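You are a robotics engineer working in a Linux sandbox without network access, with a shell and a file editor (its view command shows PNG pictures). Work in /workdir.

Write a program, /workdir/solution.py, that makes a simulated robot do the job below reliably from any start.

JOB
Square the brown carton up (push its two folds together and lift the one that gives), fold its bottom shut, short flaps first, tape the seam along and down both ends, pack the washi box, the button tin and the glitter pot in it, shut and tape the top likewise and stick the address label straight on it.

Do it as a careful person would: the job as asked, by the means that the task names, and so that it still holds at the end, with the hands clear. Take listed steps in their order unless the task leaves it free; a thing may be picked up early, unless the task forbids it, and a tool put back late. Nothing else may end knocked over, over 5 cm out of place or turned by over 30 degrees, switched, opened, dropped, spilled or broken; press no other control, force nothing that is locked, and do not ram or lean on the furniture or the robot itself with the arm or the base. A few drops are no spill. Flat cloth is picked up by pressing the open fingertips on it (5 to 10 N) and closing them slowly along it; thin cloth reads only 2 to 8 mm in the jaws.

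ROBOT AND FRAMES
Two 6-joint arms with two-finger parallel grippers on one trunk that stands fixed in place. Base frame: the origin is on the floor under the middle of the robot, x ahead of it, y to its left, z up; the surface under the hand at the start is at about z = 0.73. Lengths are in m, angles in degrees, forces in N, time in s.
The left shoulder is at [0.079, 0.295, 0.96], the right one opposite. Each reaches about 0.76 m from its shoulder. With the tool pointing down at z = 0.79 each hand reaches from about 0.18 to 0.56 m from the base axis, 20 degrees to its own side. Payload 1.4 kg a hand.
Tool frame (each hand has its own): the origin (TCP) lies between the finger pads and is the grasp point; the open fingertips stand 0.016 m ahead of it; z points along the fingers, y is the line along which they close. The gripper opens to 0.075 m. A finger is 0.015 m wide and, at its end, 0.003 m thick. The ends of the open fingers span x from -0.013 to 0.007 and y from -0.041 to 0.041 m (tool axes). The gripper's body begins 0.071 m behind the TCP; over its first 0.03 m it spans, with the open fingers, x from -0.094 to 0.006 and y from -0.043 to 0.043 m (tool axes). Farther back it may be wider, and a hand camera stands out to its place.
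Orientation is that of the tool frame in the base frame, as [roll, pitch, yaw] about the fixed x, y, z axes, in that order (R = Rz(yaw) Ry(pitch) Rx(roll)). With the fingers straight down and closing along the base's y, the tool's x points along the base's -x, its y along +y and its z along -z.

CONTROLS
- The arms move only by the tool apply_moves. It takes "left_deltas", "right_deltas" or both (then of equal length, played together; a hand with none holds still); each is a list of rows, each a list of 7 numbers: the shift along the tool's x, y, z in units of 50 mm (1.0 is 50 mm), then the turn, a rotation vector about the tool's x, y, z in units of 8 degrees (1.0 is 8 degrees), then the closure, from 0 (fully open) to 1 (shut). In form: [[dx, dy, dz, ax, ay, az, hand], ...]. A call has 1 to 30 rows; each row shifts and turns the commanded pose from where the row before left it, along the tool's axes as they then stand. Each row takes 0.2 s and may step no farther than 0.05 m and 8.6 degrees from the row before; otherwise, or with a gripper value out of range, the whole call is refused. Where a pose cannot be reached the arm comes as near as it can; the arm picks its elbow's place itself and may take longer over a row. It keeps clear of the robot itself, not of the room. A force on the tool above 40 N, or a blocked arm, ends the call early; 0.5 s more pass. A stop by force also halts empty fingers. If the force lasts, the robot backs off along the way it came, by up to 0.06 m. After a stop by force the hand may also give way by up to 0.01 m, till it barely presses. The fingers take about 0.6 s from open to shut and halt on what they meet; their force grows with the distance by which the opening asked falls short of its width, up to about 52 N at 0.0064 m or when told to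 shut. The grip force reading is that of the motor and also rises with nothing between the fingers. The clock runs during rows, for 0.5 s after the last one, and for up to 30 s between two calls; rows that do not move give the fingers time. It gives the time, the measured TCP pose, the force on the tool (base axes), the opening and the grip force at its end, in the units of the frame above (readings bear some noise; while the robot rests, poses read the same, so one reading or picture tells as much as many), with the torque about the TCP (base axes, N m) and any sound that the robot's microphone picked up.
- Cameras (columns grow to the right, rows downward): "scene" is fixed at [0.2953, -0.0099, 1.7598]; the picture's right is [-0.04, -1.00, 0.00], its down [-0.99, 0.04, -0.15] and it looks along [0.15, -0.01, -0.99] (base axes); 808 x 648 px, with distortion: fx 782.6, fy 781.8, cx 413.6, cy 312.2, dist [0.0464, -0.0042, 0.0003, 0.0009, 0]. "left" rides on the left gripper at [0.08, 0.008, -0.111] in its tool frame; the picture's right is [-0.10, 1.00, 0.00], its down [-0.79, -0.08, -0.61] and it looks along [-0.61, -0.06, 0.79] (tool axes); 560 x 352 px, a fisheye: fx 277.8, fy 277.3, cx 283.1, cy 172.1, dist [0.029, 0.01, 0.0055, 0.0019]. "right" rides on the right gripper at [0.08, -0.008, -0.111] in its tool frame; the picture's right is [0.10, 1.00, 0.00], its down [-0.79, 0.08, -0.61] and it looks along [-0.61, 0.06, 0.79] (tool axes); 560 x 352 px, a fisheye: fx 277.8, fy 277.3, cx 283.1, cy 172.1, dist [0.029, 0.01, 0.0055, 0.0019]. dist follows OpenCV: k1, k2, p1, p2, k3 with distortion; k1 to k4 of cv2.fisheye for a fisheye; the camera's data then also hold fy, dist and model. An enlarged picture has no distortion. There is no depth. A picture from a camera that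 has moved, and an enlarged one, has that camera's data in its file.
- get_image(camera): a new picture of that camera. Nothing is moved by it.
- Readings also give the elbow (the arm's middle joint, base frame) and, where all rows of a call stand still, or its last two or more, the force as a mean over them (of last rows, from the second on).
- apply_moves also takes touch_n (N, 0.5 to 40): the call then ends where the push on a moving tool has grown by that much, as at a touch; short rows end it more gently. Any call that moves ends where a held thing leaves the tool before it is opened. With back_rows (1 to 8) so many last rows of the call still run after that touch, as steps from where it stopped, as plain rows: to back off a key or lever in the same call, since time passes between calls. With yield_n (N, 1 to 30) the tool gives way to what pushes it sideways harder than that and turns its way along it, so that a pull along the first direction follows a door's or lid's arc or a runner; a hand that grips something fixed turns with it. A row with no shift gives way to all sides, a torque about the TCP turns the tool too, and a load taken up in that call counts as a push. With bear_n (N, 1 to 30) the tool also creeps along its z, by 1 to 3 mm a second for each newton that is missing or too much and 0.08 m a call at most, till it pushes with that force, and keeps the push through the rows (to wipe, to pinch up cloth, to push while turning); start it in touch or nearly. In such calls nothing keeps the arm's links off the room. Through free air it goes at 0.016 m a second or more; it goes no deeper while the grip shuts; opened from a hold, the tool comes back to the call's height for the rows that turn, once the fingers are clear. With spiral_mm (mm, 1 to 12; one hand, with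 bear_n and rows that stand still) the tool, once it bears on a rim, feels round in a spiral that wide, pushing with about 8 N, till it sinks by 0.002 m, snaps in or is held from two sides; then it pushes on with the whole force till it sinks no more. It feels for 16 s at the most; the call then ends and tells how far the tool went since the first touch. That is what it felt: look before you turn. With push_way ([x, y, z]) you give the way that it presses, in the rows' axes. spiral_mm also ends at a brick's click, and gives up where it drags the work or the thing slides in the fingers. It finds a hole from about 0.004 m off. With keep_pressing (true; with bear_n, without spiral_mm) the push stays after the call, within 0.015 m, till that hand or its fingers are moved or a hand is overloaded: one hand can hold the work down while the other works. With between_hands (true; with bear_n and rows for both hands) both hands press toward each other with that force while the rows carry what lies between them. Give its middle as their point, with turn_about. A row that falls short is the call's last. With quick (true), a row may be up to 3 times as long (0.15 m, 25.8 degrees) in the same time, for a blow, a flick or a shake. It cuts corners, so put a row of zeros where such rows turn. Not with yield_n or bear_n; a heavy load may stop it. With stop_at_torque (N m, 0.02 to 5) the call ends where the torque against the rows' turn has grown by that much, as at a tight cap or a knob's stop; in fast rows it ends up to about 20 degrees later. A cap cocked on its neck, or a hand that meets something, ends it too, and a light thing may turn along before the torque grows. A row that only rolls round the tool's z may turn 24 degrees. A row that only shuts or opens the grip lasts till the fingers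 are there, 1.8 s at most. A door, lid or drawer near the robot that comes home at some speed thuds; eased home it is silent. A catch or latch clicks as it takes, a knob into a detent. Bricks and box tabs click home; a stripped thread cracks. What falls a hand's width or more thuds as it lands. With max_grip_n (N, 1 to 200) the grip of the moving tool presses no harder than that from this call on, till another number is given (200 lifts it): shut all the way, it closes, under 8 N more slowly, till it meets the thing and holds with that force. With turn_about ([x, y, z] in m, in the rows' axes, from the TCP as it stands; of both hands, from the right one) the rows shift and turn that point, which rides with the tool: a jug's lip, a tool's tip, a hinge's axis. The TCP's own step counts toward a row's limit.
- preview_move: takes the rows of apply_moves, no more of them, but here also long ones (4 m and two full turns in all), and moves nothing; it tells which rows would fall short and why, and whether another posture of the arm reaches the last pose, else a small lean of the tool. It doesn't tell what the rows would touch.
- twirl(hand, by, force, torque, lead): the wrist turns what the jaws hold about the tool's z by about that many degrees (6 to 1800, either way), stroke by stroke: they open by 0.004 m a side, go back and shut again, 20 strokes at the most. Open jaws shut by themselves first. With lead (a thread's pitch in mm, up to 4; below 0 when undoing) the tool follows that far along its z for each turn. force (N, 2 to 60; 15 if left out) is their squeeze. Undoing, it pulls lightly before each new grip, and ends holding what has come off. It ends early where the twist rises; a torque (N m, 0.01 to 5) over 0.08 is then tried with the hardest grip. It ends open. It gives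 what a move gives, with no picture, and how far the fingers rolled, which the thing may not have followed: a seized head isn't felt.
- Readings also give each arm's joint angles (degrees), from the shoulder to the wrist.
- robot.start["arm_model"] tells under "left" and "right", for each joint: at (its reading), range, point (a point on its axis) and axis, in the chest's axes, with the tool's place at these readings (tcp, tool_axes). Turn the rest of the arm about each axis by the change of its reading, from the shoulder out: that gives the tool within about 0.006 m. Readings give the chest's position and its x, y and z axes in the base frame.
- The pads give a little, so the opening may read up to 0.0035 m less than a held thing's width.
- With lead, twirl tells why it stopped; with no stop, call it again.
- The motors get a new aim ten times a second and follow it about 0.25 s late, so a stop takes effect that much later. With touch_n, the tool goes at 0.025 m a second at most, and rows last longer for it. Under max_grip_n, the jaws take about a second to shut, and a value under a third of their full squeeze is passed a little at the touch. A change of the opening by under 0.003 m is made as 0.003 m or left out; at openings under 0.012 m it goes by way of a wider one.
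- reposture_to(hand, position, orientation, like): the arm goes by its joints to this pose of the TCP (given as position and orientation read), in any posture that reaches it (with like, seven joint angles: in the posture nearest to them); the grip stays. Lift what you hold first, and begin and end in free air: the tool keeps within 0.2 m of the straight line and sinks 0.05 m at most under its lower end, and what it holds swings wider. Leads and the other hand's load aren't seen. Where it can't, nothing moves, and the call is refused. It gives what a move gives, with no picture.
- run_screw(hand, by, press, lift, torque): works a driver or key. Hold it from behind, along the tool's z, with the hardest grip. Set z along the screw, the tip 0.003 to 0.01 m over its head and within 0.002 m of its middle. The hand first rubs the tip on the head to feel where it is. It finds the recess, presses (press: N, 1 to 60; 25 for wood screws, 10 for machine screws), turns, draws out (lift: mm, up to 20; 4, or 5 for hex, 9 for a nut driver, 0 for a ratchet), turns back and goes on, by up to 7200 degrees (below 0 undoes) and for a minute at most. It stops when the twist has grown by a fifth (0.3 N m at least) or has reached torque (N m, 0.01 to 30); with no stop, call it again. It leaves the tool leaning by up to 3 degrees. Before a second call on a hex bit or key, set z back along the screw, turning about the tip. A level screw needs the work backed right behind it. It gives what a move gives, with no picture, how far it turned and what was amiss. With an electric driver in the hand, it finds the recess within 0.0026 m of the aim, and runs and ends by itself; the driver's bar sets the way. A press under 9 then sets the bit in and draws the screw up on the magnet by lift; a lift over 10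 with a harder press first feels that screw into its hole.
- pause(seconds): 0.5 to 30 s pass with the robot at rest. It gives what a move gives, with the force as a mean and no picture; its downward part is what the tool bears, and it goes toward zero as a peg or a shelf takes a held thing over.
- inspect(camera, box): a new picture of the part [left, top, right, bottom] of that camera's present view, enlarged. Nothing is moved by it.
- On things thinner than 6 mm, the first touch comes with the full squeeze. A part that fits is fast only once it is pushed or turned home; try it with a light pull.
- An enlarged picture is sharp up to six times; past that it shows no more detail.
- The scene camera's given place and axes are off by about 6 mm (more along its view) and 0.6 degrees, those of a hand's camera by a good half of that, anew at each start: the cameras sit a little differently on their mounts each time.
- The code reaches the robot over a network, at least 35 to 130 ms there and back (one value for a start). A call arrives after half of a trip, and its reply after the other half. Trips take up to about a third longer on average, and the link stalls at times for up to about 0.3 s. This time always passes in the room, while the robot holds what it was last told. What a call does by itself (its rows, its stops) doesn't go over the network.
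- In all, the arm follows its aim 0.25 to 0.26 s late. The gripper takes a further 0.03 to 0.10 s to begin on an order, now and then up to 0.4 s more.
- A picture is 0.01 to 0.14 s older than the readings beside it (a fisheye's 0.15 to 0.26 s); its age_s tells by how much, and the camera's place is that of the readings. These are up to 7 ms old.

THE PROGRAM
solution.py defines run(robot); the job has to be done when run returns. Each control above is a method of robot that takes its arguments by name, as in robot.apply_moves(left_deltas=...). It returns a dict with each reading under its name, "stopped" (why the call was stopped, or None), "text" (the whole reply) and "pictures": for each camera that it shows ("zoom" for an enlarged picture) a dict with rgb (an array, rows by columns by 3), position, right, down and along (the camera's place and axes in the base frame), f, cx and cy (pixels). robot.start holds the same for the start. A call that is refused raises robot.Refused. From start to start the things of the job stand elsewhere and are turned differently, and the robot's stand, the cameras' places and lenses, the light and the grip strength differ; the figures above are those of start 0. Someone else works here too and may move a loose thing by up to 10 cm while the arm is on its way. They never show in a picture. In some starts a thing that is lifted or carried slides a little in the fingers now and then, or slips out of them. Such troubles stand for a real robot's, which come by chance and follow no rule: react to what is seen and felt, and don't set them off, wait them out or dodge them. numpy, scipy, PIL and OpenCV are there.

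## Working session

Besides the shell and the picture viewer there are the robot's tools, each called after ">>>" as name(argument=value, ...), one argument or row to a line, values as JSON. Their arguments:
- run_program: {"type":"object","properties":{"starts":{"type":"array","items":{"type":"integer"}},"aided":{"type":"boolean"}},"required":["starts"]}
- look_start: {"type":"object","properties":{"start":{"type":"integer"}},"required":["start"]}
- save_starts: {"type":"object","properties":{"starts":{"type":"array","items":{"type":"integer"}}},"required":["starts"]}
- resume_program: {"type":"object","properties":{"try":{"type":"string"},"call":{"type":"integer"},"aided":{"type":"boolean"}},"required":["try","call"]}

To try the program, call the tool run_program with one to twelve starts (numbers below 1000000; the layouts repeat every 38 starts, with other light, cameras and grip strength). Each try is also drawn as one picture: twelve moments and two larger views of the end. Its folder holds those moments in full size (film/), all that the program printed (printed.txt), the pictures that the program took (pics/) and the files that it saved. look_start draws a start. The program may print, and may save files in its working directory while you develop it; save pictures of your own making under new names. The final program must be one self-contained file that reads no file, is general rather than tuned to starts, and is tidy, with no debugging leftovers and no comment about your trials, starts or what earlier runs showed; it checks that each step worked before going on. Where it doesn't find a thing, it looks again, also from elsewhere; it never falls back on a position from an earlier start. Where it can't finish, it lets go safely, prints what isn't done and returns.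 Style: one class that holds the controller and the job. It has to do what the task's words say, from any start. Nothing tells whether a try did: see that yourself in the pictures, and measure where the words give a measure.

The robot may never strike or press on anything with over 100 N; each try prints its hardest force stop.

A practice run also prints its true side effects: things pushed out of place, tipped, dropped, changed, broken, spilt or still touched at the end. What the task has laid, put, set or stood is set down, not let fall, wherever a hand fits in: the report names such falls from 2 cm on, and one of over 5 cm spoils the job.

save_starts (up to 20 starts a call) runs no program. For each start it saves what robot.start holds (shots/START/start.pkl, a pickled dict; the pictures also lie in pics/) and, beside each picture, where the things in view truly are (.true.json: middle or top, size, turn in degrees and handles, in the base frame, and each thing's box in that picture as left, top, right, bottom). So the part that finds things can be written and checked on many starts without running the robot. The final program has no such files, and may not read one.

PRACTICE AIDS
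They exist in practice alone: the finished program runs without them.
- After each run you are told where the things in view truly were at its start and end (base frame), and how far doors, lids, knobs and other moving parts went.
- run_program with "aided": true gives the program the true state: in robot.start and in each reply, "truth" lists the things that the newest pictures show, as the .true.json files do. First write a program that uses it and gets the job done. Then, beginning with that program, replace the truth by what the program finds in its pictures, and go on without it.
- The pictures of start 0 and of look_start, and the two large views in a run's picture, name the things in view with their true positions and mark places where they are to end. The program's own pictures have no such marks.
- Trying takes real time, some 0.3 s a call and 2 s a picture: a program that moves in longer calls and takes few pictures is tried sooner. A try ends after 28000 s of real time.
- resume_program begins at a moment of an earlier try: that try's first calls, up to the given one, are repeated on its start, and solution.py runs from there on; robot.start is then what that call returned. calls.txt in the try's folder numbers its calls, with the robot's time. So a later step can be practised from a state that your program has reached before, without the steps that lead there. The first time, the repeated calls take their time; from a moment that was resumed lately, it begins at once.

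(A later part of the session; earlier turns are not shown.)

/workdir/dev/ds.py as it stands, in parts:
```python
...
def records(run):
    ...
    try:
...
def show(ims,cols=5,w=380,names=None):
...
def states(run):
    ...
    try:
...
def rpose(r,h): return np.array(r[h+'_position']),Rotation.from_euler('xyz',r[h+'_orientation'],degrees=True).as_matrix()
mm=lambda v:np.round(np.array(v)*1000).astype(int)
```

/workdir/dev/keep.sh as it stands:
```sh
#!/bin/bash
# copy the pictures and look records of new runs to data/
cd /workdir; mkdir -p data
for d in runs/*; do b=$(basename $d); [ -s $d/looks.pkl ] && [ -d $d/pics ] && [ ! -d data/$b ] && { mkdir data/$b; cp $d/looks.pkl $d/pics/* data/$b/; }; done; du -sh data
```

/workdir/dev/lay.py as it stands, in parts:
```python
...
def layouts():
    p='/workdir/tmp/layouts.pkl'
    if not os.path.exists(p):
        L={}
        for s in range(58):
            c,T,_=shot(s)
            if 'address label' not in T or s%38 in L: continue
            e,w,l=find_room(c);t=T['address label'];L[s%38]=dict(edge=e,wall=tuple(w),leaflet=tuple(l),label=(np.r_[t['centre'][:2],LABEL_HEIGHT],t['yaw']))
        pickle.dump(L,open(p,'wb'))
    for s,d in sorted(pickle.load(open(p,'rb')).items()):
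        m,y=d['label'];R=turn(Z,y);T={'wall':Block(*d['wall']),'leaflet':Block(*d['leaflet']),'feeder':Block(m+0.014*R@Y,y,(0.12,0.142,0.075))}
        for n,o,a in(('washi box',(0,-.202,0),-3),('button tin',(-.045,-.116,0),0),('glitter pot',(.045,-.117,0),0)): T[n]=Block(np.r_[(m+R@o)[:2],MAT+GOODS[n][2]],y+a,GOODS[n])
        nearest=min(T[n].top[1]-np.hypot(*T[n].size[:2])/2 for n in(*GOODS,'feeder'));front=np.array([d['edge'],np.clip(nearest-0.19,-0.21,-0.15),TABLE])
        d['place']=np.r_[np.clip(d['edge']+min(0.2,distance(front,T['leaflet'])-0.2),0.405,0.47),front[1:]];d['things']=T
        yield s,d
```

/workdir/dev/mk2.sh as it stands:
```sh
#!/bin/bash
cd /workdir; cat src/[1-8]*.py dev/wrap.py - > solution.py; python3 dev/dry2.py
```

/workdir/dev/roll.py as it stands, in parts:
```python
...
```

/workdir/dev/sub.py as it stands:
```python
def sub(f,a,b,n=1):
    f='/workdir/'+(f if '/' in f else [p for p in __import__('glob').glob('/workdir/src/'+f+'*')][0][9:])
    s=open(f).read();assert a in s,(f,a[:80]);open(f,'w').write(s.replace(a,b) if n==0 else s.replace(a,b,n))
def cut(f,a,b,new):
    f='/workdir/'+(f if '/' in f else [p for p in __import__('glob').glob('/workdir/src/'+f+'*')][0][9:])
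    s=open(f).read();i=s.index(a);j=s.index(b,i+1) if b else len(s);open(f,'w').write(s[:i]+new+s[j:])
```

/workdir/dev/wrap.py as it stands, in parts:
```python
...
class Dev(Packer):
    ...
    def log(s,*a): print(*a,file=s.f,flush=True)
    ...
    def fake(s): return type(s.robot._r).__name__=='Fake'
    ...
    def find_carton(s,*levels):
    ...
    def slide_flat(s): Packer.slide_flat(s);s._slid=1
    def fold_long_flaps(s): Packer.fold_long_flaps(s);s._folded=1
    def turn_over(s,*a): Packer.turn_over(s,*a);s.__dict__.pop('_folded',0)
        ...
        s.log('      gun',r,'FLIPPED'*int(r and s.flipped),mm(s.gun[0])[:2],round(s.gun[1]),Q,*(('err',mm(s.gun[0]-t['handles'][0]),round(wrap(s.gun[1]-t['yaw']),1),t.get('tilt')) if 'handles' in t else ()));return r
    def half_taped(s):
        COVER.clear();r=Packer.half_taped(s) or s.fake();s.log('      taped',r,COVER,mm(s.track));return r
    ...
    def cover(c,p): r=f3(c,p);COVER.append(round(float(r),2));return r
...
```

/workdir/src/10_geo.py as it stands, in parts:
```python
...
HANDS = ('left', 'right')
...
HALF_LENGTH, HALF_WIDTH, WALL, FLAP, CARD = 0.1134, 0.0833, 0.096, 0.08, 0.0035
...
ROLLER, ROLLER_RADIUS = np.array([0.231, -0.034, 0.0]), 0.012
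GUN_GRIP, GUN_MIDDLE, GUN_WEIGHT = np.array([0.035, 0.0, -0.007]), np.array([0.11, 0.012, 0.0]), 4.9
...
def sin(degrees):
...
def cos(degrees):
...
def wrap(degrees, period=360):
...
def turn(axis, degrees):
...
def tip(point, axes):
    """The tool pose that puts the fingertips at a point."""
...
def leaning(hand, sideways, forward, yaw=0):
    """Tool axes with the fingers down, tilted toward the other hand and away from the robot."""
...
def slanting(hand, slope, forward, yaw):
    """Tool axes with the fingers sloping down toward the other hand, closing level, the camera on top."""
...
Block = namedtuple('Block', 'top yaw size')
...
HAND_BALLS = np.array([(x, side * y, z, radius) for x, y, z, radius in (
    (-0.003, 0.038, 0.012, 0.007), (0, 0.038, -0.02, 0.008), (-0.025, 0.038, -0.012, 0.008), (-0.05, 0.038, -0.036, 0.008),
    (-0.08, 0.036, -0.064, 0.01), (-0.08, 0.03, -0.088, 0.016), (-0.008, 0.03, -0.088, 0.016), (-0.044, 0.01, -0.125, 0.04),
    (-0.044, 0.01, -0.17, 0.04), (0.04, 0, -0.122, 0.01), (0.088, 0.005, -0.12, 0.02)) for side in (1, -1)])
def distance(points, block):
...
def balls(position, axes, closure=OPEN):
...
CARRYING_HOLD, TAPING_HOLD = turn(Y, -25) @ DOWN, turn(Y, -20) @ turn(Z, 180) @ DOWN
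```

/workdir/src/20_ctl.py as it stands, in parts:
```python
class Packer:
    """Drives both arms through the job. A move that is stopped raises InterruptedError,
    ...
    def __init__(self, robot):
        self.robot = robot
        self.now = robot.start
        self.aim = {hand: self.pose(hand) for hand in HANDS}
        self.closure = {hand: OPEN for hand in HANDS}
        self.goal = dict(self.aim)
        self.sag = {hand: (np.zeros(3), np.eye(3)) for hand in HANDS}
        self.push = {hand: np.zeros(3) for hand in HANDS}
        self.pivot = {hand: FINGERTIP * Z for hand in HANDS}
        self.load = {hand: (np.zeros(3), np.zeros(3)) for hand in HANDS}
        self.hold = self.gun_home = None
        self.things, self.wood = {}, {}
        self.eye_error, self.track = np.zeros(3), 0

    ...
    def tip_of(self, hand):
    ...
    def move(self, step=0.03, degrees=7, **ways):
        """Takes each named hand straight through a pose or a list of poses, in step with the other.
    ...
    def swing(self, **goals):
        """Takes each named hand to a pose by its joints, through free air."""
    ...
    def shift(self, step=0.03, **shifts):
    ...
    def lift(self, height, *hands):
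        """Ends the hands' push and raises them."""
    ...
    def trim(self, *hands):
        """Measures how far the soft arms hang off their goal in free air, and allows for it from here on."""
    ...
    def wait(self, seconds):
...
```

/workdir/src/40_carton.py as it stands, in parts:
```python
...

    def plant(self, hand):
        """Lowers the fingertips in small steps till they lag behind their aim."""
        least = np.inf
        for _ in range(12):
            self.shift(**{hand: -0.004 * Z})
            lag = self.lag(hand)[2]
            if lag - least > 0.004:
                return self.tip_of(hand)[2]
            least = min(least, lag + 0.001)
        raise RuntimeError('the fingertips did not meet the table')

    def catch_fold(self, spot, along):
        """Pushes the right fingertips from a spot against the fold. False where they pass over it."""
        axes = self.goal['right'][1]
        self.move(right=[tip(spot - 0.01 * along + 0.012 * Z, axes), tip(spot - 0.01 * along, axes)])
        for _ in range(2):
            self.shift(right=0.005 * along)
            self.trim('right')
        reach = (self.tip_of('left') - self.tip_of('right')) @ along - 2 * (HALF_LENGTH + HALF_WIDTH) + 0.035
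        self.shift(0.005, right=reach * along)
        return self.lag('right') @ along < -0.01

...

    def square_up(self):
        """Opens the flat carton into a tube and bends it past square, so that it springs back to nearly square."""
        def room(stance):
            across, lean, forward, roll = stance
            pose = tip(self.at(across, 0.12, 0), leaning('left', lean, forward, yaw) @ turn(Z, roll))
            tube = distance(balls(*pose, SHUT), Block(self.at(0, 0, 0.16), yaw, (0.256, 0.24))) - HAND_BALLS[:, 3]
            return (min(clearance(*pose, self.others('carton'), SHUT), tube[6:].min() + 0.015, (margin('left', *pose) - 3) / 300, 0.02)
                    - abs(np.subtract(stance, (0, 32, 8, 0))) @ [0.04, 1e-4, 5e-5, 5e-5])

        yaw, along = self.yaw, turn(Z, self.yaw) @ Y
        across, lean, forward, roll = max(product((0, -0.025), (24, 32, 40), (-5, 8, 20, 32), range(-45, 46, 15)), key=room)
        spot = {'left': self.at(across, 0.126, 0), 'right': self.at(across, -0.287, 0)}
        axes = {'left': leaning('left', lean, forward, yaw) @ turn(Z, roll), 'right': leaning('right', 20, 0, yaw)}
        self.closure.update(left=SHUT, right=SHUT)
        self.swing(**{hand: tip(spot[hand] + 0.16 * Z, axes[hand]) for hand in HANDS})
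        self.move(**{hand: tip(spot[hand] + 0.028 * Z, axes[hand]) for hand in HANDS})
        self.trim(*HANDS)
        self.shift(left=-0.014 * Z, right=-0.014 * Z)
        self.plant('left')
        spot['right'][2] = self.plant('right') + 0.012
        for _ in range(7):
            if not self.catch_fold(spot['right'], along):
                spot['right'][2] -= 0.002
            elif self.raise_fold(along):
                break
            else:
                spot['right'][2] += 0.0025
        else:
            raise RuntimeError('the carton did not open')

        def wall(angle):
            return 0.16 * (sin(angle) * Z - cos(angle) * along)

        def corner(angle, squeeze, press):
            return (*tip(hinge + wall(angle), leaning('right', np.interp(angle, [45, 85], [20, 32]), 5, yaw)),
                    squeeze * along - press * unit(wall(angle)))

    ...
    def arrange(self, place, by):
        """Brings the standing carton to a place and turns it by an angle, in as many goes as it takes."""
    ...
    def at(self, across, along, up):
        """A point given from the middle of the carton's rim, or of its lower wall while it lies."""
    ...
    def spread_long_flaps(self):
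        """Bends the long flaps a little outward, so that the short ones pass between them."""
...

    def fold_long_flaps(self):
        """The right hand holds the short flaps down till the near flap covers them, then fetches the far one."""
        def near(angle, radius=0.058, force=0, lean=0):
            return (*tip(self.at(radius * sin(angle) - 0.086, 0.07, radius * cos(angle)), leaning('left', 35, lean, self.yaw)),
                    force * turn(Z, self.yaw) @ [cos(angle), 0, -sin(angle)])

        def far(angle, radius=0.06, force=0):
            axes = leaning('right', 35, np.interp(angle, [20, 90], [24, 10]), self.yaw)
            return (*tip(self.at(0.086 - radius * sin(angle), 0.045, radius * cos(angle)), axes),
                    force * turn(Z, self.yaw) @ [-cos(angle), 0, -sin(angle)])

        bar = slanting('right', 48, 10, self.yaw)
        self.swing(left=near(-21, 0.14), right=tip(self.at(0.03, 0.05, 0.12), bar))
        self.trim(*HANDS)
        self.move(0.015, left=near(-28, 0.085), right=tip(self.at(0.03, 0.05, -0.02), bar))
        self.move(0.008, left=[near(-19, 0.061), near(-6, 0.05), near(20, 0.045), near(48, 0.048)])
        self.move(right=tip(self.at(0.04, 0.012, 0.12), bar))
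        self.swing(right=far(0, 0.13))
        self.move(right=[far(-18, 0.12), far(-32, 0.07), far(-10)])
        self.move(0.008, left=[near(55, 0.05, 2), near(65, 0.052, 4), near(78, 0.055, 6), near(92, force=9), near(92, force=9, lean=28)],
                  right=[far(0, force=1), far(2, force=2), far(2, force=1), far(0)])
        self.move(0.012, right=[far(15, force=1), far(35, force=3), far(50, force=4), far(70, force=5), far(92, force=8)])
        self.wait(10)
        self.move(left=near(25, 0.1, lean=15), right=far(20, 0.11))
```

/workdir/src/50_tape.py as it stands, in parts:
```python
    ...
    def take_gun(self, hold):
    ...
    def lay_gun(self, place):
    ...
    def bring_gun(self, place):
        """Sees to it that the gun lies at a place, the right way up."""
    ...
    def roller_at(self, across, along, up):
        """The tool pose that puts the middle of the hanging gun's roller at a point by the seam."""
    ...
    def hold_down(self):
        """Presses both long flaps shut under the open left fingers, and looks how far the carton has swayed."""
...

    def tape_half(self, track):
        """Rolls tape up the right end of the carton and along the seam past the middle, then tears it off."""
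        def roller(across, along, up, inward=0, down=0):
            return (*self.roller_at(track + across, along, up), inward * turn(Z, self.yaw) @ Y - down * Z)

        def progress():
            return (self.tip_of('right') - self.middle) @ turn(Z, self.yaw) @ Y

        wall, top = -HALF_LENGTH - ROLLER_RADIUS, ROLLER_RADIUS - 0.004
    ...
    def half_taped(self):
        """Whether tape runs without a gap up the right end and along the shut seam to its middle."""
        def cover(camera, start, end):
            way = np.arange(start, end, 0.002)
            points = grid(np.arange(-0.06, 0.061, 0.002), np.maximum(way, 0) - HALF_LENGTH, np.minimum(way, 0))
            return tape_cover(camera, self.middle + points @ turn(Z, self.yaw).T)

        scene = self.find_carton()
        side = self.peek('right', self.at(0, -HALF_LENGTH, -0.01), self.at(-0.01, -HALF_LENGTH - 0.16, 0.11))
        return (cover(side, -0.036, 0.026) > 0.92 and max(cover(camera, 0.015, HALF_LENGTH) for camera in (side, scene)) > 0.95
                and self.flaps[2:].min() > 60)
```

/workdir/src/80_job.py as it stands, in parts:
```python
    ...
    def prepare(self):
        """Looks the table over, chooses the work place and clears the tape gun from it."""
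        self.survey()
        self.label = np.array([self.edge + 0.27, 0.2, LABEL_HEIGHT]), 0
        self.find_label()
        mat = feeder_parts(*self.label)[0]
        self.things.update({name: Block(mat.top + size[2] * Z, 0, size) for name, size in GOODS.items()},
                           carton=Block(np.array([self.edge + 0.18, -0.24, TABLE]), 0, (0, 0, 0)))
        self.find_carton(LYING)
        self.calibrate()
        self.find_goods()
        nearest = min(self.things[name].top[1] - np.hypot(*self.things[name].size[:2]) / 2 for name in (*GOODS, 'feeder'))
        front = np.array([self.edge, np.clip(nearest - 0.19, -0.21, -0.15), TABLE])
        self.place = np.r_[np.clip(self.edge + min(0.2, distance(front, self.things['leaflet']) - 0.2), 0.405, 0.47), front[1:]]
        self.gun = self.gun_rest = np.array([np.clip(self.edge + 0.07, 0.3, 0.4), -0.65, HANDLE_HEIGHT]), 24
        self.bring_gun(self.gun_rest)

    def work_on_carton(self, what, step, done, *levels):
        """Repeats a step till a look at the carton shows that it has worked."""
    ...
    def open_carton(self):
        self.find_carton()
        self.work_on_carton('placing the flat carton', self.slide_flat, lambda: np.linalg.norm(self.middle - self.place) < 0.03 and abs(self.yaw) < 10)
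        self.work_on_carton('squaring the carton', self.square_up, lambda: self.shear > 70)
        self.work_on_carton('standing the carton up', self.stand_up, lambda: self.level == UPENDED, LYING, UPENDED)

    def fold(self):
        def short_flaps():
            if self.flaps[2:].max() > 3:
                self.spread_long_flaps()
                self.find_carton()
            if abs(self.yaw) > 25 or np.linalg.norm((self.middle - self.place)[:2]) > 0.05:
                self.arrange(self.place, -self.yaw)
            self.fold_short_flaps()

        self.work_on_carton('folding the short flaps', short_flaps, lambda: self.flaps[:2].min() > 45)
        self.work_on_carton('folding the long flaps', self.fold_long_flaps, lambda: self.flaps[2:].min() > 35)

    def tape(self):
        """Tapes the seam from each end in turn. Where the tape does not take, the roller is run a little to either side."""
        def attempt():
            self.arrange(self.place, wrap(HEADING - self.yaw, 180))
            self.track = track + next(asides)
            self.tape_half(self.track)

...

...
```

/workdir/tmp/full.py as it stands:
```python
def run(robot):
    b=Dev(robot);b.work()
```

```bash
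cd /workdir && dev/keep.sh; dev/sm 086_start13 '^ (held|taped|recover|gun False)|stopped' 150; dev/sm 086_start5 '^ (held|taped|recover|gun False)|stopped' 150; dev/sm 086_start1 'stopped' 120| head -2;  dev/sm 086_start18 'stopped' 120| head -1; python3 - <<'E'
exec(open('/workdir/dev/ds.py').read())
I=[];N=[]
for r in('086_start13','086_start5'):
    L=[d for d in records('/workdir/data/'+r) if 'sight_gun' in d['by']][-5:]
    for d in L: I.append(np.array(Image.open(d['file']).convert('RGB')));N.append(d['name'])
    I.append(np.array(Image.open(sorted(glob.glob(f'runs/{r}/film/*.png'))[-1]).convert('RGB')));N.append('end')
show(I,6,320,N)
E
```

```text
635M	data
 held [1 1] -0.2 err [-1 -2] 0.9
 taped True [1.0, 1.0, 1.0] 0
 held [7 -1] 0.8 err [-2 -2] 1.6
 taped False [1.0, 0.66, 0.64] 0
 held [7 1] 0.8 err [-3 -1] 1.6
 taped False [1.0, 0.66, 0.64] 12
 held [7 1] 0.6 err [-2 -1] 1.4
 taped False [1.0, 0.66, 0.64] -12
 held [8 -2] 0.4 err [-1 -2] 1.8
 taped True [1.0, 1.0, 1.0] 0
 held [0 -1] 0.0 err [0 -1] -0.5
 taped False [1.0, 1.0, 1.0] 0
 held [7 -6] -0.5 err [0 0] -0.2
 taped True [1.0, 1.0, 1.0] 12
 held [5 -6] -0.4 err [0 -1] 0.0
737 1454 lay_gun:sw r [467 -598 932] e [104 36 120] [-28 -25 40] F [0 1 0] o 0 m 23 stopped in row 14 (right hand): the held thing left the tool; the 
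 recover
 taped False [0.48] 12
 gun False [329 -652] 23 0.08 err [-458 -59 11] -114.7 90
 gun False [329 -652] 23 0.08 err [-458 -59 11] -114.7 90
 gun False [329 -652] 23 -0.01 err [-458 -59 11] -114.7 90
 gun False [329 -652] 23 0.01
 gun False [329 -652] 23 0.12
 recover
 56 78 plant:sh r [336 -348 741] e [1 -1 9] [0 0 0] F [-4 -2 21] o 0 m 35 stopped in row 1 (right hand): the force on the tool passed its limit at 59 
 recover
 held [1 0] 0.1 err [-1 -7] 0.3
168 323 tape_half:mo r [446 -341 855] e [1 0 0] [0 -1 1] F [-1 0 0] o 0 m 34 stopped in row 5 (right hand): the held thing left the tool; the commande
 recover
 taped False [0.42] 0
 gun False [291 -641] 18 0.11 err [-287 43 6] -120.7 177
 gun False [291 -641] 18 0.09 err [-287 43 6] -120.7 177
 gun False [291 -641] 18 -0.05 err [-287 43 6] -120.7 177
 gun False [291 -641] 18 0.02 err [-287 43 6] -120.7 177
 gun False [291 -641] 18 0.16
 recover
 55 75 plant:sh r [326 -291 742] e [5 1 10] [1 -1 0] F [-4 -3 20] o 0 m 29 stopped in row 1 (right hand): the force on t
 72 94 plant:sh r [325 -292 742] e [3 1 10] [1 -1 0] F [-5 -2 19] o 0 m 29 stopped in row 1 (right hand): the force on t
 66 96 plant:sh l [450 -46 747] e [-1 -3 15] [-2 1 -1] F [-1 1 4] o 0 m 65 stopped in row 1 (left hand): the force on th
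```

View /workdir/tmp/m.png

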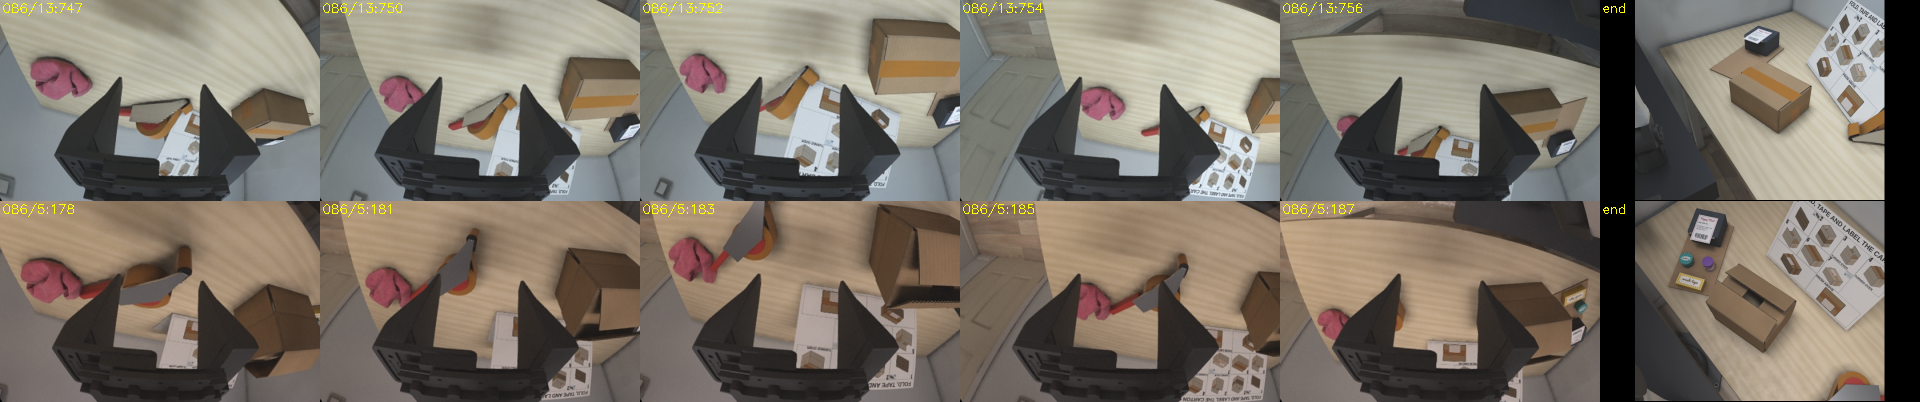

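```bash
cd /workdir && export OMP_NUM_THREADS=1; grep "tape_half:sw" runs/086_start13/log.txt | cut -c1-4 | tr -d '\n'; echo; for a in $(grep "tape_half:sw" runs/086_start13/log.txt | cut -c1-4 | sed -n '2p;4p;5p'); do python3 dev/roll.py 086_start13 $((a+4))-$((a+16)) | sed 's/\[ */[/g; s/  */ /g'; done
```

```text
147 218 265 319 367 602 649 719 
222 read [4 -116 -17] true [5 -126 -6] F [1 -9 -9] c [4 1] rip
223 read [-12 -72 8] true [-12 -76 21] F [-3 2 -6] c [4 1] rip
224 read [4 -83 -2] true [6 -83 14] F [0 1 -2] c [4 1] rip
225 read [0 -88 -2] true [3 -85 15] F [-5 5 -3] c [4 1] 
226 read [-1 -91 -2] true [1 -89 14] F [-3 4 -2] c [4 1] 
227 read [-2 -95 -2] true [1 -91 14] F [-3 5 -2] c [4 1] rip
228 read [-2 -100 -2] true [2 -97 14] F [-4 5 -2] c [4 1] 
229 read [-2 -105 -2] true [2 -101 14] F [-3 4 -1] c [4 0] 
230 read [-2 -116 -4] true [2 -113 11] F [-4 3 -5] c [4 0] 
231 read [0 -110 -31] true [1 -125 -17] F [4 -17 -2] c [4 1] rip
232 read [10 -166 123] true [13 -165 138] F [-3 5 -9] c [4 1] rip, snap
233 read [7 -201 101] true [10 -202 115] F [-5 6 -10] c [4 1] 
234 read [6 -200 101] true [14 -201 116] F [-6 6 -9] c [-1 2] 

323 read [-9 -115 -18] true [-9 -125 -7] F [2 -9 -8] c [3 0] rip
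324 read [-8 -112 -6] true [-8 -120 7] F [2 -6 -1] c [3 0] rip
325 read [-28 -62 15] true [-28 -66 29] F [-3 3 -6] c [3 0] 
326 read [-11 -84 -3] true [-8 -83 14] F [-5 3 -3] c [3 0] rip
327 read [-14 -87 -3] true [-10 -84 15] F [-2 3 -1] c [3 0] 
328 read [-15 -90 -3] true [-12 -88 14] F [-3 4 -3] c [3 0] 
329 read [-16 -93 -3] true [-12 -90 14] F [-3 4 -3] c [3 0] 
330 read [-16 -98 -3] true [-15 -95 14] F [-3 5 -2] c [4 0] rip
331 read [-16 -102 -3] true [-14 -101 13] F [-2 5 -2] c [4 0] 
332 read [-16 -108 -2] true [-15 -106 13] F [-2 3 0] c [4 0] 
333 read [-26 28 -5] true [-24 32 15] F [3 -3 5] c [4 0] snap
334 read [-5 -21 120] true [-5 -17 139] F [-3 3 -8] c [4 0] 
335 read [-3 -205 100] true [-6 -208 115] F [-4 6 -9] c [4 0] 

371 read [5 -115 -13] true [4 -125 -2] F [1 -8 -7] c [3 0] rip
372 read [-16 -63 12] true [-19 -67 25] F [-1 0 -8] c [3 1] rip
373 read [3 -87 -2] true [5 -85 15] F [-2 2 -2] c [3 0] rip
374 read [0 -90 -2] true [2 -88 13] F [-4 4 -3] c [3 0] 
375 read [-2 -94 -2] true [0 -91 14] F [-3 6 -3] c [3 0] 
376 read [-3 -97 -2] true [-1 -93 15] F [-4 5 -4] c [3 0] rip
377 read [-2 -104 -2] true [-2 -100 14] F [-3 4 -3] c [3 0] 
378 read [-2 -109 -2] true [-1 -106 14] F [-3 4 -3] c [3 0] 
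379 read [-15 26 -4] true [-16 31 15] F [3 -2 4] c [3 0] rip, rip, rip
380 read [10 -28 124] true [8 -23 142] F [-4 2 -9] c [3 0] snap
381 read [13 -206 109] true [13 -206 124] F [-3 4 -8] c [3 0] 
382 read [8 -199 107] true [13 -201 122] F [-5 5 -10] c [0 0] 
```

```bash
cd /workdir && export OMP_NUM_THREADS=1; dev/lg2 086_start1 46 55 90 | grep -v wall; echo; dev/lg2 086_start18 61 66 90 | grep " l "; echo; dev/sm 086_start12 | tail -12;  a=$(grep "fold_long:sw l" runs/086_start12/log.txt | head -1 | cut -c1-3);  dev/lg2 086_start12 $a $((a+10)) 100
```

```text
46 67 slide_fla:mo l [309 -65 752] e [0 -2 0] [0 0 0] F [0 0 3] o 0 m 63 
46 67 slide_fla:mo r [324 -293 752] e [3 0 0] [0 0 0] F [1 0 2] o 0 m 30 
47 68 plant:sh l [309 -65 748] e [1 -3 0] [-1 0 0] F [0 -1 2] o 0 m 63 
48 69 plant:sh l [310 -65 744] e [1 -2 0] [0 0 0] F [-3 3 4] o 0 m 63 
49 70 plant:sh l [309 -64 743] e [1 -2 3] [0 0 0] F [-5 6 15] o 0 m 63 
50 70 plant:sh l [309 -64 742] e [1 -2 6] [0 0 0] F [-6 7 24] o 0 m 63 
51 71 plant:sh r [325 -293 748] e [5 -1 0] [0 -1 0] F [0 0 3] o 0 m 30 
52 72 plant:sh r [326 -293 745] e [5 -1 1] [0 -1 0] F [-2 0 3] o 0 m 29 
53 73 plant:sh r [325 -292 743] e [4 0 3] [0 -1 0] F [-2 -1 12] o 0 m 29 
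54 74 plant:sh r [324 -292 740] e [3 0 4] [0 0 0] F [-7 -5 31] o 0 m 29 
55 75 plant:sh r [326 -291 742] e [5 1 10] [1 -1 0] F [-4 -3 20] o 0 m 29 stopped in row 1
recover

61 92 square_up:mo l [448 -39 756] e [-4 4 -2] [1 0 0] F [-3 2 2] o 0 m 65 
62 92 square_up:tr l [451 -43 758] e [0 0 0] [0 0 0] F [-3 4 3] o 0 m 65 
63 93 square_up:sh l [450 -42 746] e [-1 0 2] [0 1 0] F [-5 5 10] o 0 m 65 
64 94 plant:sh l [450 -43 744] e [-2 0 4] [0 1 0] F [-6 8 19] o 0 m 65 
65 95 plant:sh l [449 -43 743] e [-2 -1 7] [-1 1 -1] F [-13 17 29] o 0 m 65 
66 96 plant:sh l [450 -46 747] e [-1 -3 15] [-2 1 -1] F [-1 1 4] o 0 m 65 stopped in row 1

 carton L [432 -200] 1 2 [0 0 0 0] 
 carton L [429 -213] -2 92 [0 0 0 0] err [-2 -3] 0.7
 carton B [423 -197] -2 84 [2 0 2 2] err [4 -12] 2.6
 carton B [423 -203] -3 87 [68 70 -2 -2] err [0 -8] -0.7
114 210 fold_long:mo l [300 -129 985] e [0 -2 3] [0 1 1] F [0 -1 2] o 0 m 37 the right forearm leant on something, up to 5 N:
114 210 fold_long:mo r [457 -151 898] e [2 4 11] [2 0 0] F [-2 1 8] o 0 m 25 the right forearm leant on something, up to 5 N:
115 213 fold_long:mo l [373 -143 955] e [-3 -12 16] [-4 1 0] F [-7 4 5] o 0 m 31 the right forearm leant on something, up to 5 N:
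 carton B [459 -214] -12 90 [88 90 14 50] err [-1 -3] -0.0
 carton B [518 -253] -25 91 [88 88 10 52] err [1 -4] -0.6
 carton B [572 -292] -22 90 [86 88 14 50] err [-2 -3] 0.4
 carton B [626 -319] -19 90 [86 88 10 50] err [-1 -4] 0.5
 recover
112 207 fold_long:sw l [289 -122 1035] e [-1 5 -2] [1 -1 0] F [-5 4 -4] o 0 m 24 
112 207 fold_long:sw r [454 -157 1024] e [0 -2 -3] [-1 -1 1] F [-5 1 -3] o 0 m 25 
113 208 fold_long:tr l [291 -128 1038] e [1 -1 0] [0 0 0] F [-5 5 -3] o 0 m 24 
113 208 fold_long:tr r [456 -154 1027] e [1 1 0] [0 0 0] F [-5 1 -1] o 0 m 24 
114 210 fold_long:mo l [300 -129 985] e [0 -2 3] [0 1 1] F [0 -1 2] o 0 m 37 the right forearm leant
114 210 fold_long:mo r [457 -151 898] e [2 4 11] [2 0 0] F [-2 1 8] o 0 m 25 the right forearm leant
wall 88 B [91,116,-1,-2] T [0,0,0,4] [0.427,-0.197,0.901] -92.0 90
115 213 fold_long:mo l [373 -143 955] e [-3 -12 16] [-4 1 0] F [-7 4 5] o 0 m 31 the right forearm l
wall 92 B [91,115,28,0] T [0,0,0,7] [0.434,-0.208,0.901] -94.0 90
116 215 fold_long:mo r [469 -190 1028] e [5 3 1] [1 0 -1] F [-3 2 -1] o 0 m 17 
wall 92 B [80,93,28,0] T [0,0,0,7] [0.434,-0.208,0.901] -94.0 90
117 218 fold_long:sw r [507 -161 1037] e [-3 1 0] [1 1 -1] F [-2 0 0] o 0 m 33 
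118 220 fold_long:mo r [532 -162 970] e [11 1 4] [0 -2 0] F [8 1 1] o 0 m 48 
wall 92 B [80,88,28,2] T [0,0,2,3] [0.43,-0.208,0.901] -94.0 90
119 223 fold_long:mo l [372 -139 899] e [-26 -7 -6] [-1 5 -5] F [-6 -1 10] o 0 m 64 
119 223 fold_long:mo r [531 -166 972] e [20 -3 5] [-1 -5 -1] F [8 -1 1] o 0 m 49 
wall 91 B [83,86,30,14] T [0,0,-5,6] [0.446,-0.209,0.901] -95.0 90
120 226 fold_long:mo r [458 -162 900] e [8 -3 -5] [-1 -2 -1] F [-2 0 6] o 0 m 44 
wall 90 B [90,90,25,90] T [0,0,-4,6] [0.455,-0.209,0.901] -96.0 90
121 pause 10
122 239 fold_long:mo l [385 -138 1002] e [3 -6 4] [-1 0 1] F [-3 3 -3] o 0 m 40 
122 239 fold_long:mo r [475 -160 1009] e [2 1 -1] [0 0 1] F [-2 -1 -2] o 0 m 42 
wall 90 B [87,87,16,52] T [0,0,-2,1] [0.46,-0.211,0.901] -102.0 90
```

```bash
cd /workdir && export OMP_NUM_THREADS=1; for r in 085_start0 085_start22 086_start13 086_start5 081_start18 086_start31; do for a in $(grep "fold_long:sw l" runs/$r/log.txt | head -2 | cut -c1-3); do echo -n "$r: "; dev/lg2 $r $((a+2)) $((a+3)) 95 | sed 's/fold_long:mo//; s/ o 0 m [0-9]*//; s/ \[0\.[0-9,.-]*\].*//' | tail -4 | sed -n '1p;3p;4p' | cut -c8- | tr '\n' '|'; echo; done; done; python3 - <<'E'
exec(open('/workdir/dev/ds.py').read())
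S=states('086_start18');d=S[65];p,R=rpose(d['now'],'left');B=balls(p,R,1);print(mm(B[np.argsort(B[:,2]-HAND_BALLS[:,3])[:6]]),R)
E
```

```text
085_start0:   r [491 -92 896] e [0 3 9] [2 1 0] F [-2 0 7] the right forearm le|  l [406 -84 951] e [-4 -9 12] [-3 1 0] F [-8 4 5] the right forear| B [102,118,35,2] T [0,0,-1,6]|
085_start0:   r [486 -87 823] e [7 4 16] [2 -2 0] F [-3 1 12] the right forearm|  l [393 -106 865] e [-3 -7 6] [-2 1 0] F [-8 4 4] the right forear| B [90,90,90,90] T [112,94,43,-13]|
085_start22:   r [483 -91 894] e [-4 3 7] [1 1 0] F [-2 0 7] |  l [401 -82 951] e [-5 -7 12] [-3 1 0] F [-8 3 5] | B [101,118,41,-1] T [0,0,-1,5]|
085_start22: 3  r [471 -95 817] e [-1 0 10] [2 1 -1] F [-2 -1 8] the right forea|6  l [381 -111 869] e [-8 -9 10] [-3 2 -1] F [-10 4 7] | B [90,90,90,90] T [121,98,45,-11]|
086_start13:   r [475 -107 895] e [-1 4 8] [2 0 0] F [-2 0 6] |  l [391 -90 949] e [-6 -5 10] [-2 2 0] F [-8 5 5] | B [97,114,41,-2] T [0,0,-2,5]|
086_start13: 8  r [482 -114 822] e [9 5 15] [2 -2 -1] F [-4 0 10] the right fore|2  l [385 -126 866] e [-5 -5 7] [-2 2 0] F [-8 5 3] the right forea| B [90,90,90,90] T [112,96,45,-6]|
086_start5:   r [423 -129 900] e [0 4 13] [2 0 0] F [-3 0 7] the right forearm |  l [338 -125 951] e [-4 -7 12] [-3 1 0] F [-6 5 4] the right forea| B [102,116,37,0] T [0,0,0,6]|
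081_start18:   r [491 -99 893] e [-3 2 6] [1 2 0] F [-1 -1 6] |  l [407 -79 950] e [-9 -3 11] [-2 3 1] F [-7 6 8] | B [104,120,44,-2] T [0,0,-2,4]|
086_start31:  r [515 -150 902] e [13 2 15] [2 -3 0] F [-2 1 9] the right forearm| l [417 -140 948] e [-4 -3 9] [-1 1 0] F [-9 4 3] the right forearm| B [99,112,39,6] T [0,0,0,12]|
086_start31:   r [551 -166 913] e [12 0 26] [2 -3 0] F [-4 -5 27] |  l [451 -132 947] e [-12 1 8] [0 3 -1] F [-8 7 5] | B [92,92,19,90] T [0,0,-17,19]|
[[450 -37 745]
 [449 -43 749]
 [431 -23 767]
 [431 -29 771]
 [457 -20 772]
 [456 -26 776]] [[-0.864  0.014  0.503]
 [-0.261  0.843 -0.471]
 [-0.431 -0.538 -0.725]]
```

```bash
cd /workdir && export OMP_NUM_THREADS=1; for r in 086_start31 085_start0 086_start5; do a=$(grep "fold_long:sw l" runs/$r/log.txt | head -1 | cut -c1-3);  dev/lg2 $r $((a-1)) $((a-1)) | grep carton; dev/lg2 $r $((a+3)) $((a+8)) 75 | sed 's/fold_long://; s/ o 0 m [0-9]*//' | grep -v "sw r"; echo; done
```

```text
carton B [475 -204] 4 88 [78 68 -2 2] err [0 -3] 0.8
91 179 mo l [417 -140 948] e [-4 -3 9] [-1 1 0] F [-9 4 3]
wall 90 B [99,112,39,6] T [0,0,0,12] [0.495,-0.201,0.9] -88.0 91
92 180 mo r [522 -188 1030] e [8 2 3] [1 0 -1] F [-6 1 -2]
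wall 89 B [87,85,39,0] T [0,0,0,4] [0.493,-0.204,0.901] -90.0 90
94 185 mo r [573 -154 967] e [4 -1 1] [0 0 -1] F [6 -1 3]
wall 90 B [87,86,40,11] T [0,0,0,1] [0.482,-0.204,0.901] -94.0 90
95 188 mo l [414 -150 908] e [-29 -14 3] [-4 6 -6] F [-6 0 13] o 
95 188 mo r [574 -156 971] e [16 -3 4] [-1 -4 -1] F [-2 -1 -2] o 
wall 90 B [84,85,30,17] T [0,0,-14,2] [0.494,-0.207,0.9] -97.0 89
96 191 mo r [513 -160 909] e [14 -3 4] [0 -3 -1] F [-1 -4 15] o 0
wall 90 B [90,90,26,90] T [0,0,-21,6] [0.501,-0.208,0.899] -97.0 89

carton B [461 -145] 0 88 [68 70 -2 2] err [-2 0] 1.8
118 216 mo l [406 -84 951] e [-4 -9 12] [-3 1 0] F [-8 4 5] o 0 m
wall 91 B [102,118,35,2] T [0,0,-1,6] [0.471,-0.15,0.901] -92.0 90
119 218 mo r [508 -131 1026] e [7 2 -1] [1 0 -1] F [-5 1 -1] o 0 
wall 91 B [84,88,35,2] T [0,0,-1,6] [0.471,-0.15,0.901] -92.0 90
121 222 mo r [561 -103 965] e [4 -2 -1] [0 0 0] F [8 -1 2]
wall 91 B [84,88,36,10] T [0,0,0,2] [0.466,-0.151,0.901] -93.0 90
122 226 mo l [420 -81 903] e [-14 -7 -2] [-2 3 -3] F [-1 2 11] o 
122 226 mo r [553 -102 970] e [6 -1 3] [0 -2 0] F [-4 0 -1] o 0 m
wall 92 B [90,90,90,7] T [0,0,4,2] [0.456,-0.151,0.901] -96.0 90
123 229 mo r [500 -98 908] e [13 2 3] [1 -3 -1] F [-2 0 8]
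wall 92 B [90,90,90,90] T [0,0,2,3] [0.459,-0.151,0.901] -96.0 90

carton B [396 -185] 3 88 [68 68 -2 -2] err [1 -8] 1.0
132 238 mo l [338 -125 951] e [-4 -7 12] [-3 1 0] F [-6 5 4] o 0 
wall 90 B [102,116,37,0] T [0,0,0,6] [0.405,-0.179,0.901] -87.0 90
133 239 mo r [439 -168 1032] e [5 3 5] [1 0 -1] F [-3 1 -2] o 0 m
wall 90 B [86,86,36,0] T [0,0,0,6] [0.405,-0.18,0.901] -87.0 90
135 244 mo r [494 -132 961] e [5 3 -6] [0 0 0] F [6 0 2]
wall 90 B [86,86,37,12] T [0,0,0,3] [0.403,-0.181,0.901] -88.0 90
136 248 mo l [351 -124 907] e [-13 -8 2] [-1 3 -3] F [-1 4 13] o 
136 248 mo r [483 -134 964] e [4 1 -3] [0 -1 0] F [-3 0 -1] o 0 m
wall 91 B [90,90,90,10] T [0,0,4,2] [0.389,-0.181,0.901] -92.0 90
137 251 mo r [442 -134 910] e [23 5 5] [2 -6 -1] F [2 -4 18] o 0 
wall 90 B [90,90,90,90] T [0,0,3,1] [0.39,-0.181,0.901] -92.0 90
```

```bash
cd /workdir && export OMP_NUM_THREADS=1; python3 - <<'E'
exec(open('dev/sub.py').read())
cut('40','    def plant(','    def catch_fold','''    def plant(self, hand):
        """Lowers the fingertips in small steps till they lag behind their aim or bear on something."""
        least, free = np.inf, self.now[hand + '_contact_force'][2]
        for _ in range(16):
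            self.shift(**{hand: -0.003 * Z})
            lag = self.lag(hand)[2]
            if lag - least > 0.004 or self.now[hand + '_contact_force'][2] > min(free, 4) + 13:
                return self.tip_of(hand)[2]
            least = min(least, lag + 0.001)
        raise InterruptedError('the fingertips did not meet the table')

''')
sub('40','def square_up(self):','def square_up(self, gap):')
sub('40',"pose = tip(self.at(across, 0.12, 0),","pose = tip(self.at(across, HALF_LENGTH + gap, 0),")
sub('40',"Block(self.at(0, 0, 0.16), yaw, (0.256, 0.24))","Block(self.at(0, gap, 0.16), yaw, (0.256, 0.23))")
sub('40',"self.at(across, 0.126, 0)","self.at(across, HALF_LENGTH + gap, 0)")
sub('40',"self.shift(left=-0.014 * Z, right=-0.014 * Z)","self.shift(left=-0.01 * Z, right=-0.014 * Z)")
sub('40',"raise RuntimeError('the carton did not open')","raise InterruptedError('the carton did not open')")
sub('80',"""        self.work_on_carton('squaring the carton', self.square_up, lambda""","""        gaps = iter((0.018, 0.027, 0.014, 0.033))
        self.work_on_carton('squaring the carton', lambda: self.square_up(next(gaps)), lambda""")
cut('40','    def fold_long_flaps',None,'''    def fold_long_flaps(self):
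        """The right hand holds the short flaps down till the near flap covers them, then fetches the far one."""
        def near(angle, radius=0.066, force=0, lean=0):
            return (*tip(self.at(radius * sin(angle) - 0.086, 0.058, radius * cos(angle)), leaning('left', 32, lean, self.yaw)),
                    force * turn(Z, self.yaw) @ [cos(angle), 0, -sin(angle)])

        def far(angle, radius=0.06, force=0):
            axes = leaning('right', 35, np.interp(angle, [20, 90], [24, 10]), self.yaw)
            return (*tip(self.at(0.086 - radius * sin(angle), 0.03, radius * cos(angle)), axes),
                    force * turn(Z, self.yaw) @ [-cos(angle), 0, -sin(angle)])

        bar = slanting('right', 50, 10, self.yaw)
        tilting = [near(-19, 0.061), near(-6, 0.052), near(20, 0.05), near(52, 0.053)]
        closing = [near(58, 0.061, 2), near(66, force=4), near(78, force=6), near(92, force=9), near(92, 0.06, 9, 28)]
        if self.flaps[3] > 35:
            self.swing(left=near(-21, 0.14), right=far(20, 0.11))
            self.move(0.012, left=near(-28, 0.085), right=[far(50), far(92, 0.05, 12)])
            self.move(0.008, left=tilting + closing)
        else:
            self.swing(left=near(-21, 0.14), right=tip(self.at(0.03, 0.052, 0.12), bar))
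            self.trim(*HANDS)
            self.move(0.015, left=near(-28, 0.085), right=tip(self.at(0.03, 0.052, -0.022), bar))
            self.move(0.008, left=tilting)
            self.move(right=tip(self.at(0.04, 0, 0.12), bar))
            self.swing(right=far(0, 0.13))
            self.move(right=[far(-18, 0.12), far(-36, 0.072), far(-10)])
            self.move(0.008, left=closing, right=[far(0, force=2), far(2, force=3), far(2, force=2), far(0)])
            self.move(0.012, right=[far(15, force=1), far(35, force=3), far(50, force=4), far(70, force=5), far(92, force=8)])
        self.wait(10)
        self.move(left=near(25, 0.1, lean=15), right=far(20, 0.11))
''')
cut('80','    def fold(self):','    def tape(self)','''    def fold(self):
        def squarely(step):
            if abs(self.yaw - 8) > 17 or np.linalg.norm((self.middle - self.place)[:2]) > 0.035:
                self.arrange(self.place, 8 - self.yaw)
            step()

        def short_flaps():
            if self.flaps[2:].max() > 3:
                self.spread_long_flaps()
                self.find_carton()
            squarely(self.fold_short_flaps)

        self.work_on_carton('folding the short flaps', lambda: squarely(short_flaps), lambda: self.flaps[:2].min() > 45)
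        self.work_on_carton('folding the long flaps', lambda: squarely(self.fold_long_flaps), lambda: self.flaps[2:].min() > 35)

''')
cut('50','    def tape_half(','    def half_taped','''    def roller_reading(self):
        """Where the roller is read to be, from the middle of the carton's rim."""
        return (self.tip_of('right') - self.middle) @ turn(Z, self.yaw)

    def roll(self, along, up, inward=0, down=0, step=0.005):
        """Takes the roller to a point, pushing with these forces, and steers it back toward its track."""
        push = inward * turn(Z, self.yaw) @ Y - down * Z
        self.move(step, right=(*self.roller_at(self.track + self.steer, along, up), push))
        self.steer += 0.4 * (self.track - self.roller_reading()[0]) * (inward > 0)

    def roll_up_end(self):
        """Rolls up the carton's end and over its edge. Returns where along the seam the roller met the end."""
        end = -HALF_LENGTH - ROLLER_RADIUS
        self.swing(right=self.roller_at(0, end - 0.07, 0.05))
        self.move(right=[self.roller_at(0, end - 0.04, 0.02), self.roller_at(self.track, end - 0.035, -0.058)])
        self.trim('right')
        self.steer = -0.003
        self.roll(end, -0.058, 12, step=0.008)
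        self.roll(end, -0.024, 12)
        end = self.roller_reading()[1] - 0.011
        for up in np.arange(-0.014, 0.025, 0.006):
            self.roll(end, up, 9)
            if self.roller_reading()[1] > end + 0.028:
                return end
        raise InterruptedError('the roller did not get over the edge')

    def roll_along_seam(self, end):
        """Presses the roller onto the seam, rolls it back nearly to the edge and then on past the middle."""
        self.steer = 0.007
        self.roll(end + 0.035, self.roller_reading()[2], step=0.012)
        self.roll(end + 0.035, ROLLER_RADIUS - 0.004, 3, 12, 0.008)
        top = np.clip(self.roller_reading()[2], 0, 0.02) - 0.004
        for along in np.arange(0.027, 0.005, -0.005):
            if self.roller_reading()[1] > end + 0.03:
                self.roll(end + along, top, 3, 12)
        for along in np.linspace(end + 0.06, 0.025, 4):
            self.steer -= 0.003
            self.roll(along, top, 3, 12, 0.007)
            if self.lag('right')[2] < -0.012:
                raise InterruptedError('the roller ran off the carton')

    def tape_half(self):
        """Rolls tape up the right end of the carton and along the seam past the middle, then tears it off."""
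        self.bring_gun(self.gun_rest)
        self.hold_down()
        self.take_gun(TAPING_HOLD)
        self.shift(right=0.1 * Z)
        self.pivot['right'] = TAPING_HOLD.T @ (ROLLER - GUN_GRIP)
        self.roll_along_seam(self.roll_up_end())
        self.move(0.015, right=[(*self.roller_at(0, 0.02, 0.04), 0 * Z), self.roller_at(0, -0.02, 0.1)])
        self.move(right=self.roller_at(0, -HALF_LENGTH - 0.08, 0.07))
        self.lay_gun(self.gun_rest)
        self.lift(0.1, 'left')

''')
cut('50',"        return (cover(side, -0.036",None,"""        return cover(side, -0.036, 0.026) > 0.92 and max(cover(camera, 0.015, HALF_LENGTH) for camera in (side, scene)) > 0.95
""")
sub('80','self.tape_half(self.track)','self.tape_half()')
sub('20',"self.eye_error, self.track = np.zeros(3), 0","self.eye_error = np.zeros(3)\n        self.track = self.steer = 0")
sub('dev/wrap.py',"    def half_taped(s):","""    def roll_up_end(s):
        try: return Packer.roll_up_end(s)
        except InterruptedError:
            if s.fake(): return -0.125
            raise
    def insist(s,what,step,*a):
        def st():
            try: step()
            except InterruptedError as e: s.log('      trouble',what,str(e)[:70]);raise
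        Packer.insist(s,what,st,*a)
    def half_taped(s):""")
E
sed -i 's/(carton|held|eye|gun/(carton|trouble|held|eye|gun/' dev/sm; S=31 dev/mk2.sh < tmp/full.py | tail -18
```

```text
eased call 93 right 8 [ 17.  55.  14. 103.  92. -73.] 1.029
eased call 99 left 12 [41. 59. 14. 77. 80. 47.] 1.085
eased call 104 left 6 [41. 68. 14. 76. 66. 46.] 1.035
eased call 108 left 8 [40. 68. 14. 76. 66. 45.] 1.049
eased call 108 left 8 [40. 69. 14. 76. 66. 44.] 1.058
eased call 108 left 8 [39. 70. 14. 74. 66. 44.] 1.055
eased call 108 left 8 [39. 72. 14. 73. 66. 44.] 1.047
eased call 153 left 12 [ 44.  52.  14.  75.  69. -24.] 1.087
eased call 155 right 10 [ -10.   55.   14.  113.   74. -112.] 1.009
eased call 212 left 12 [ 44.  52.  14.  75.  69. -24.] 1.087
eased call 214 right 10 [ -10.   55.   14.  113.   74. -112.] 1.009
eased call 221 left 6 [43. 85. 14. 44. 72. 54.] 1.028
eased call 221 left 6 [43. 85. 14. 44. 72. 54.] 1.028
eased call 222 right 5 [-36.  83.  14.  98.  51. -36.] 1.036
eased call 222 right 19 [-37.  70.  14. 112.  51. -38.] 1.114
eased call 263 right 10 [-36.  73.  14. 102.  45. -32.] 1.058
label ('left', (0, 0, 1), 30, array([ 0.47, -0.21,  0.73]), np.float64(195.0), -1)
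dry ok 431 calls 872 s
```

```bash
cd /workdir && export OMP_NUM_THREADS=1; python3 - <<'E'
exec(open('dev/sub.py').read())
sub('80',"np.r_[np.clip(self.edge + min(0.2, distance(front, self.things['leaflet']) - 0.2), 0.405, 0.47), front[1:]]",
 "np.r_[np.clip(min(max(self.edge + 0.15, 0.435), self.edge + distance(front, self.things['leaflet']) - 0.2), 0.405, 0.47), front[1:]]")
exec(open('dev/lay.py').read())
print([(s,round(d['edge']*100)) for s,d in layouts()])
E
sed -i "s/np.clip(d\['edge'\]+min(0.2,distance(front,T\['leaflet'\])-0.2),0.405,0.47)/np.clip(min(max(d['edge']+.15,.435),d['edge']+distance(front,T['leaflet'])-0.2),0.405,0.47)/" dev/lay.py; S=1 dev/mk2.sh < tmp/full.py | tail -12
```

```text
[(0, 31), (1, 22), (2, 34), (3, 36), (4, 36), (5, 19), (6, 34), (7, 31), (8, 34), (9, 34), (10, 30), (11, 26), (12, 24), (13, 26), (14, 36), (15, 24), (16, 20), (17, 25), (18, 30), (19, 34), (20, 25), (21, 20), (22, 36), (23, 29), (24, 26), (25, 30), (26, 30), (27, 30), (28, 30), (29, 26), (30, 31), (31, 32), (32, 27), (33, 35), (34, 31), (35, 16), (36, 26), (37, 20)]
eased call 93 right 6 [ 25.  55.  14. 104.  93. -65.] 1.012
eased call 222 right 16 [-39.  69.  14. 114.  52. -41.] 1.067
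eased call 263 right 6 [-38.  72.  14. 105.  46. -35.] 1.011
label ('right', (-40, 0, np.int64(-1)), 30, array([ 0.435, -0.15 ,  0.73 ]), np.float64(15.0), np.int64(-1))
eased call 404 left 6 [47. 77. 14. 64. 81. 51.] 1.031
eased call 404 left 6 [47. 77. 14. 64. 81. 51.] 1.031
eased call 411 left 6 [52. 68. 14. 72. 83. 56.] 1.038
dry ok 432 calls 879 s
```

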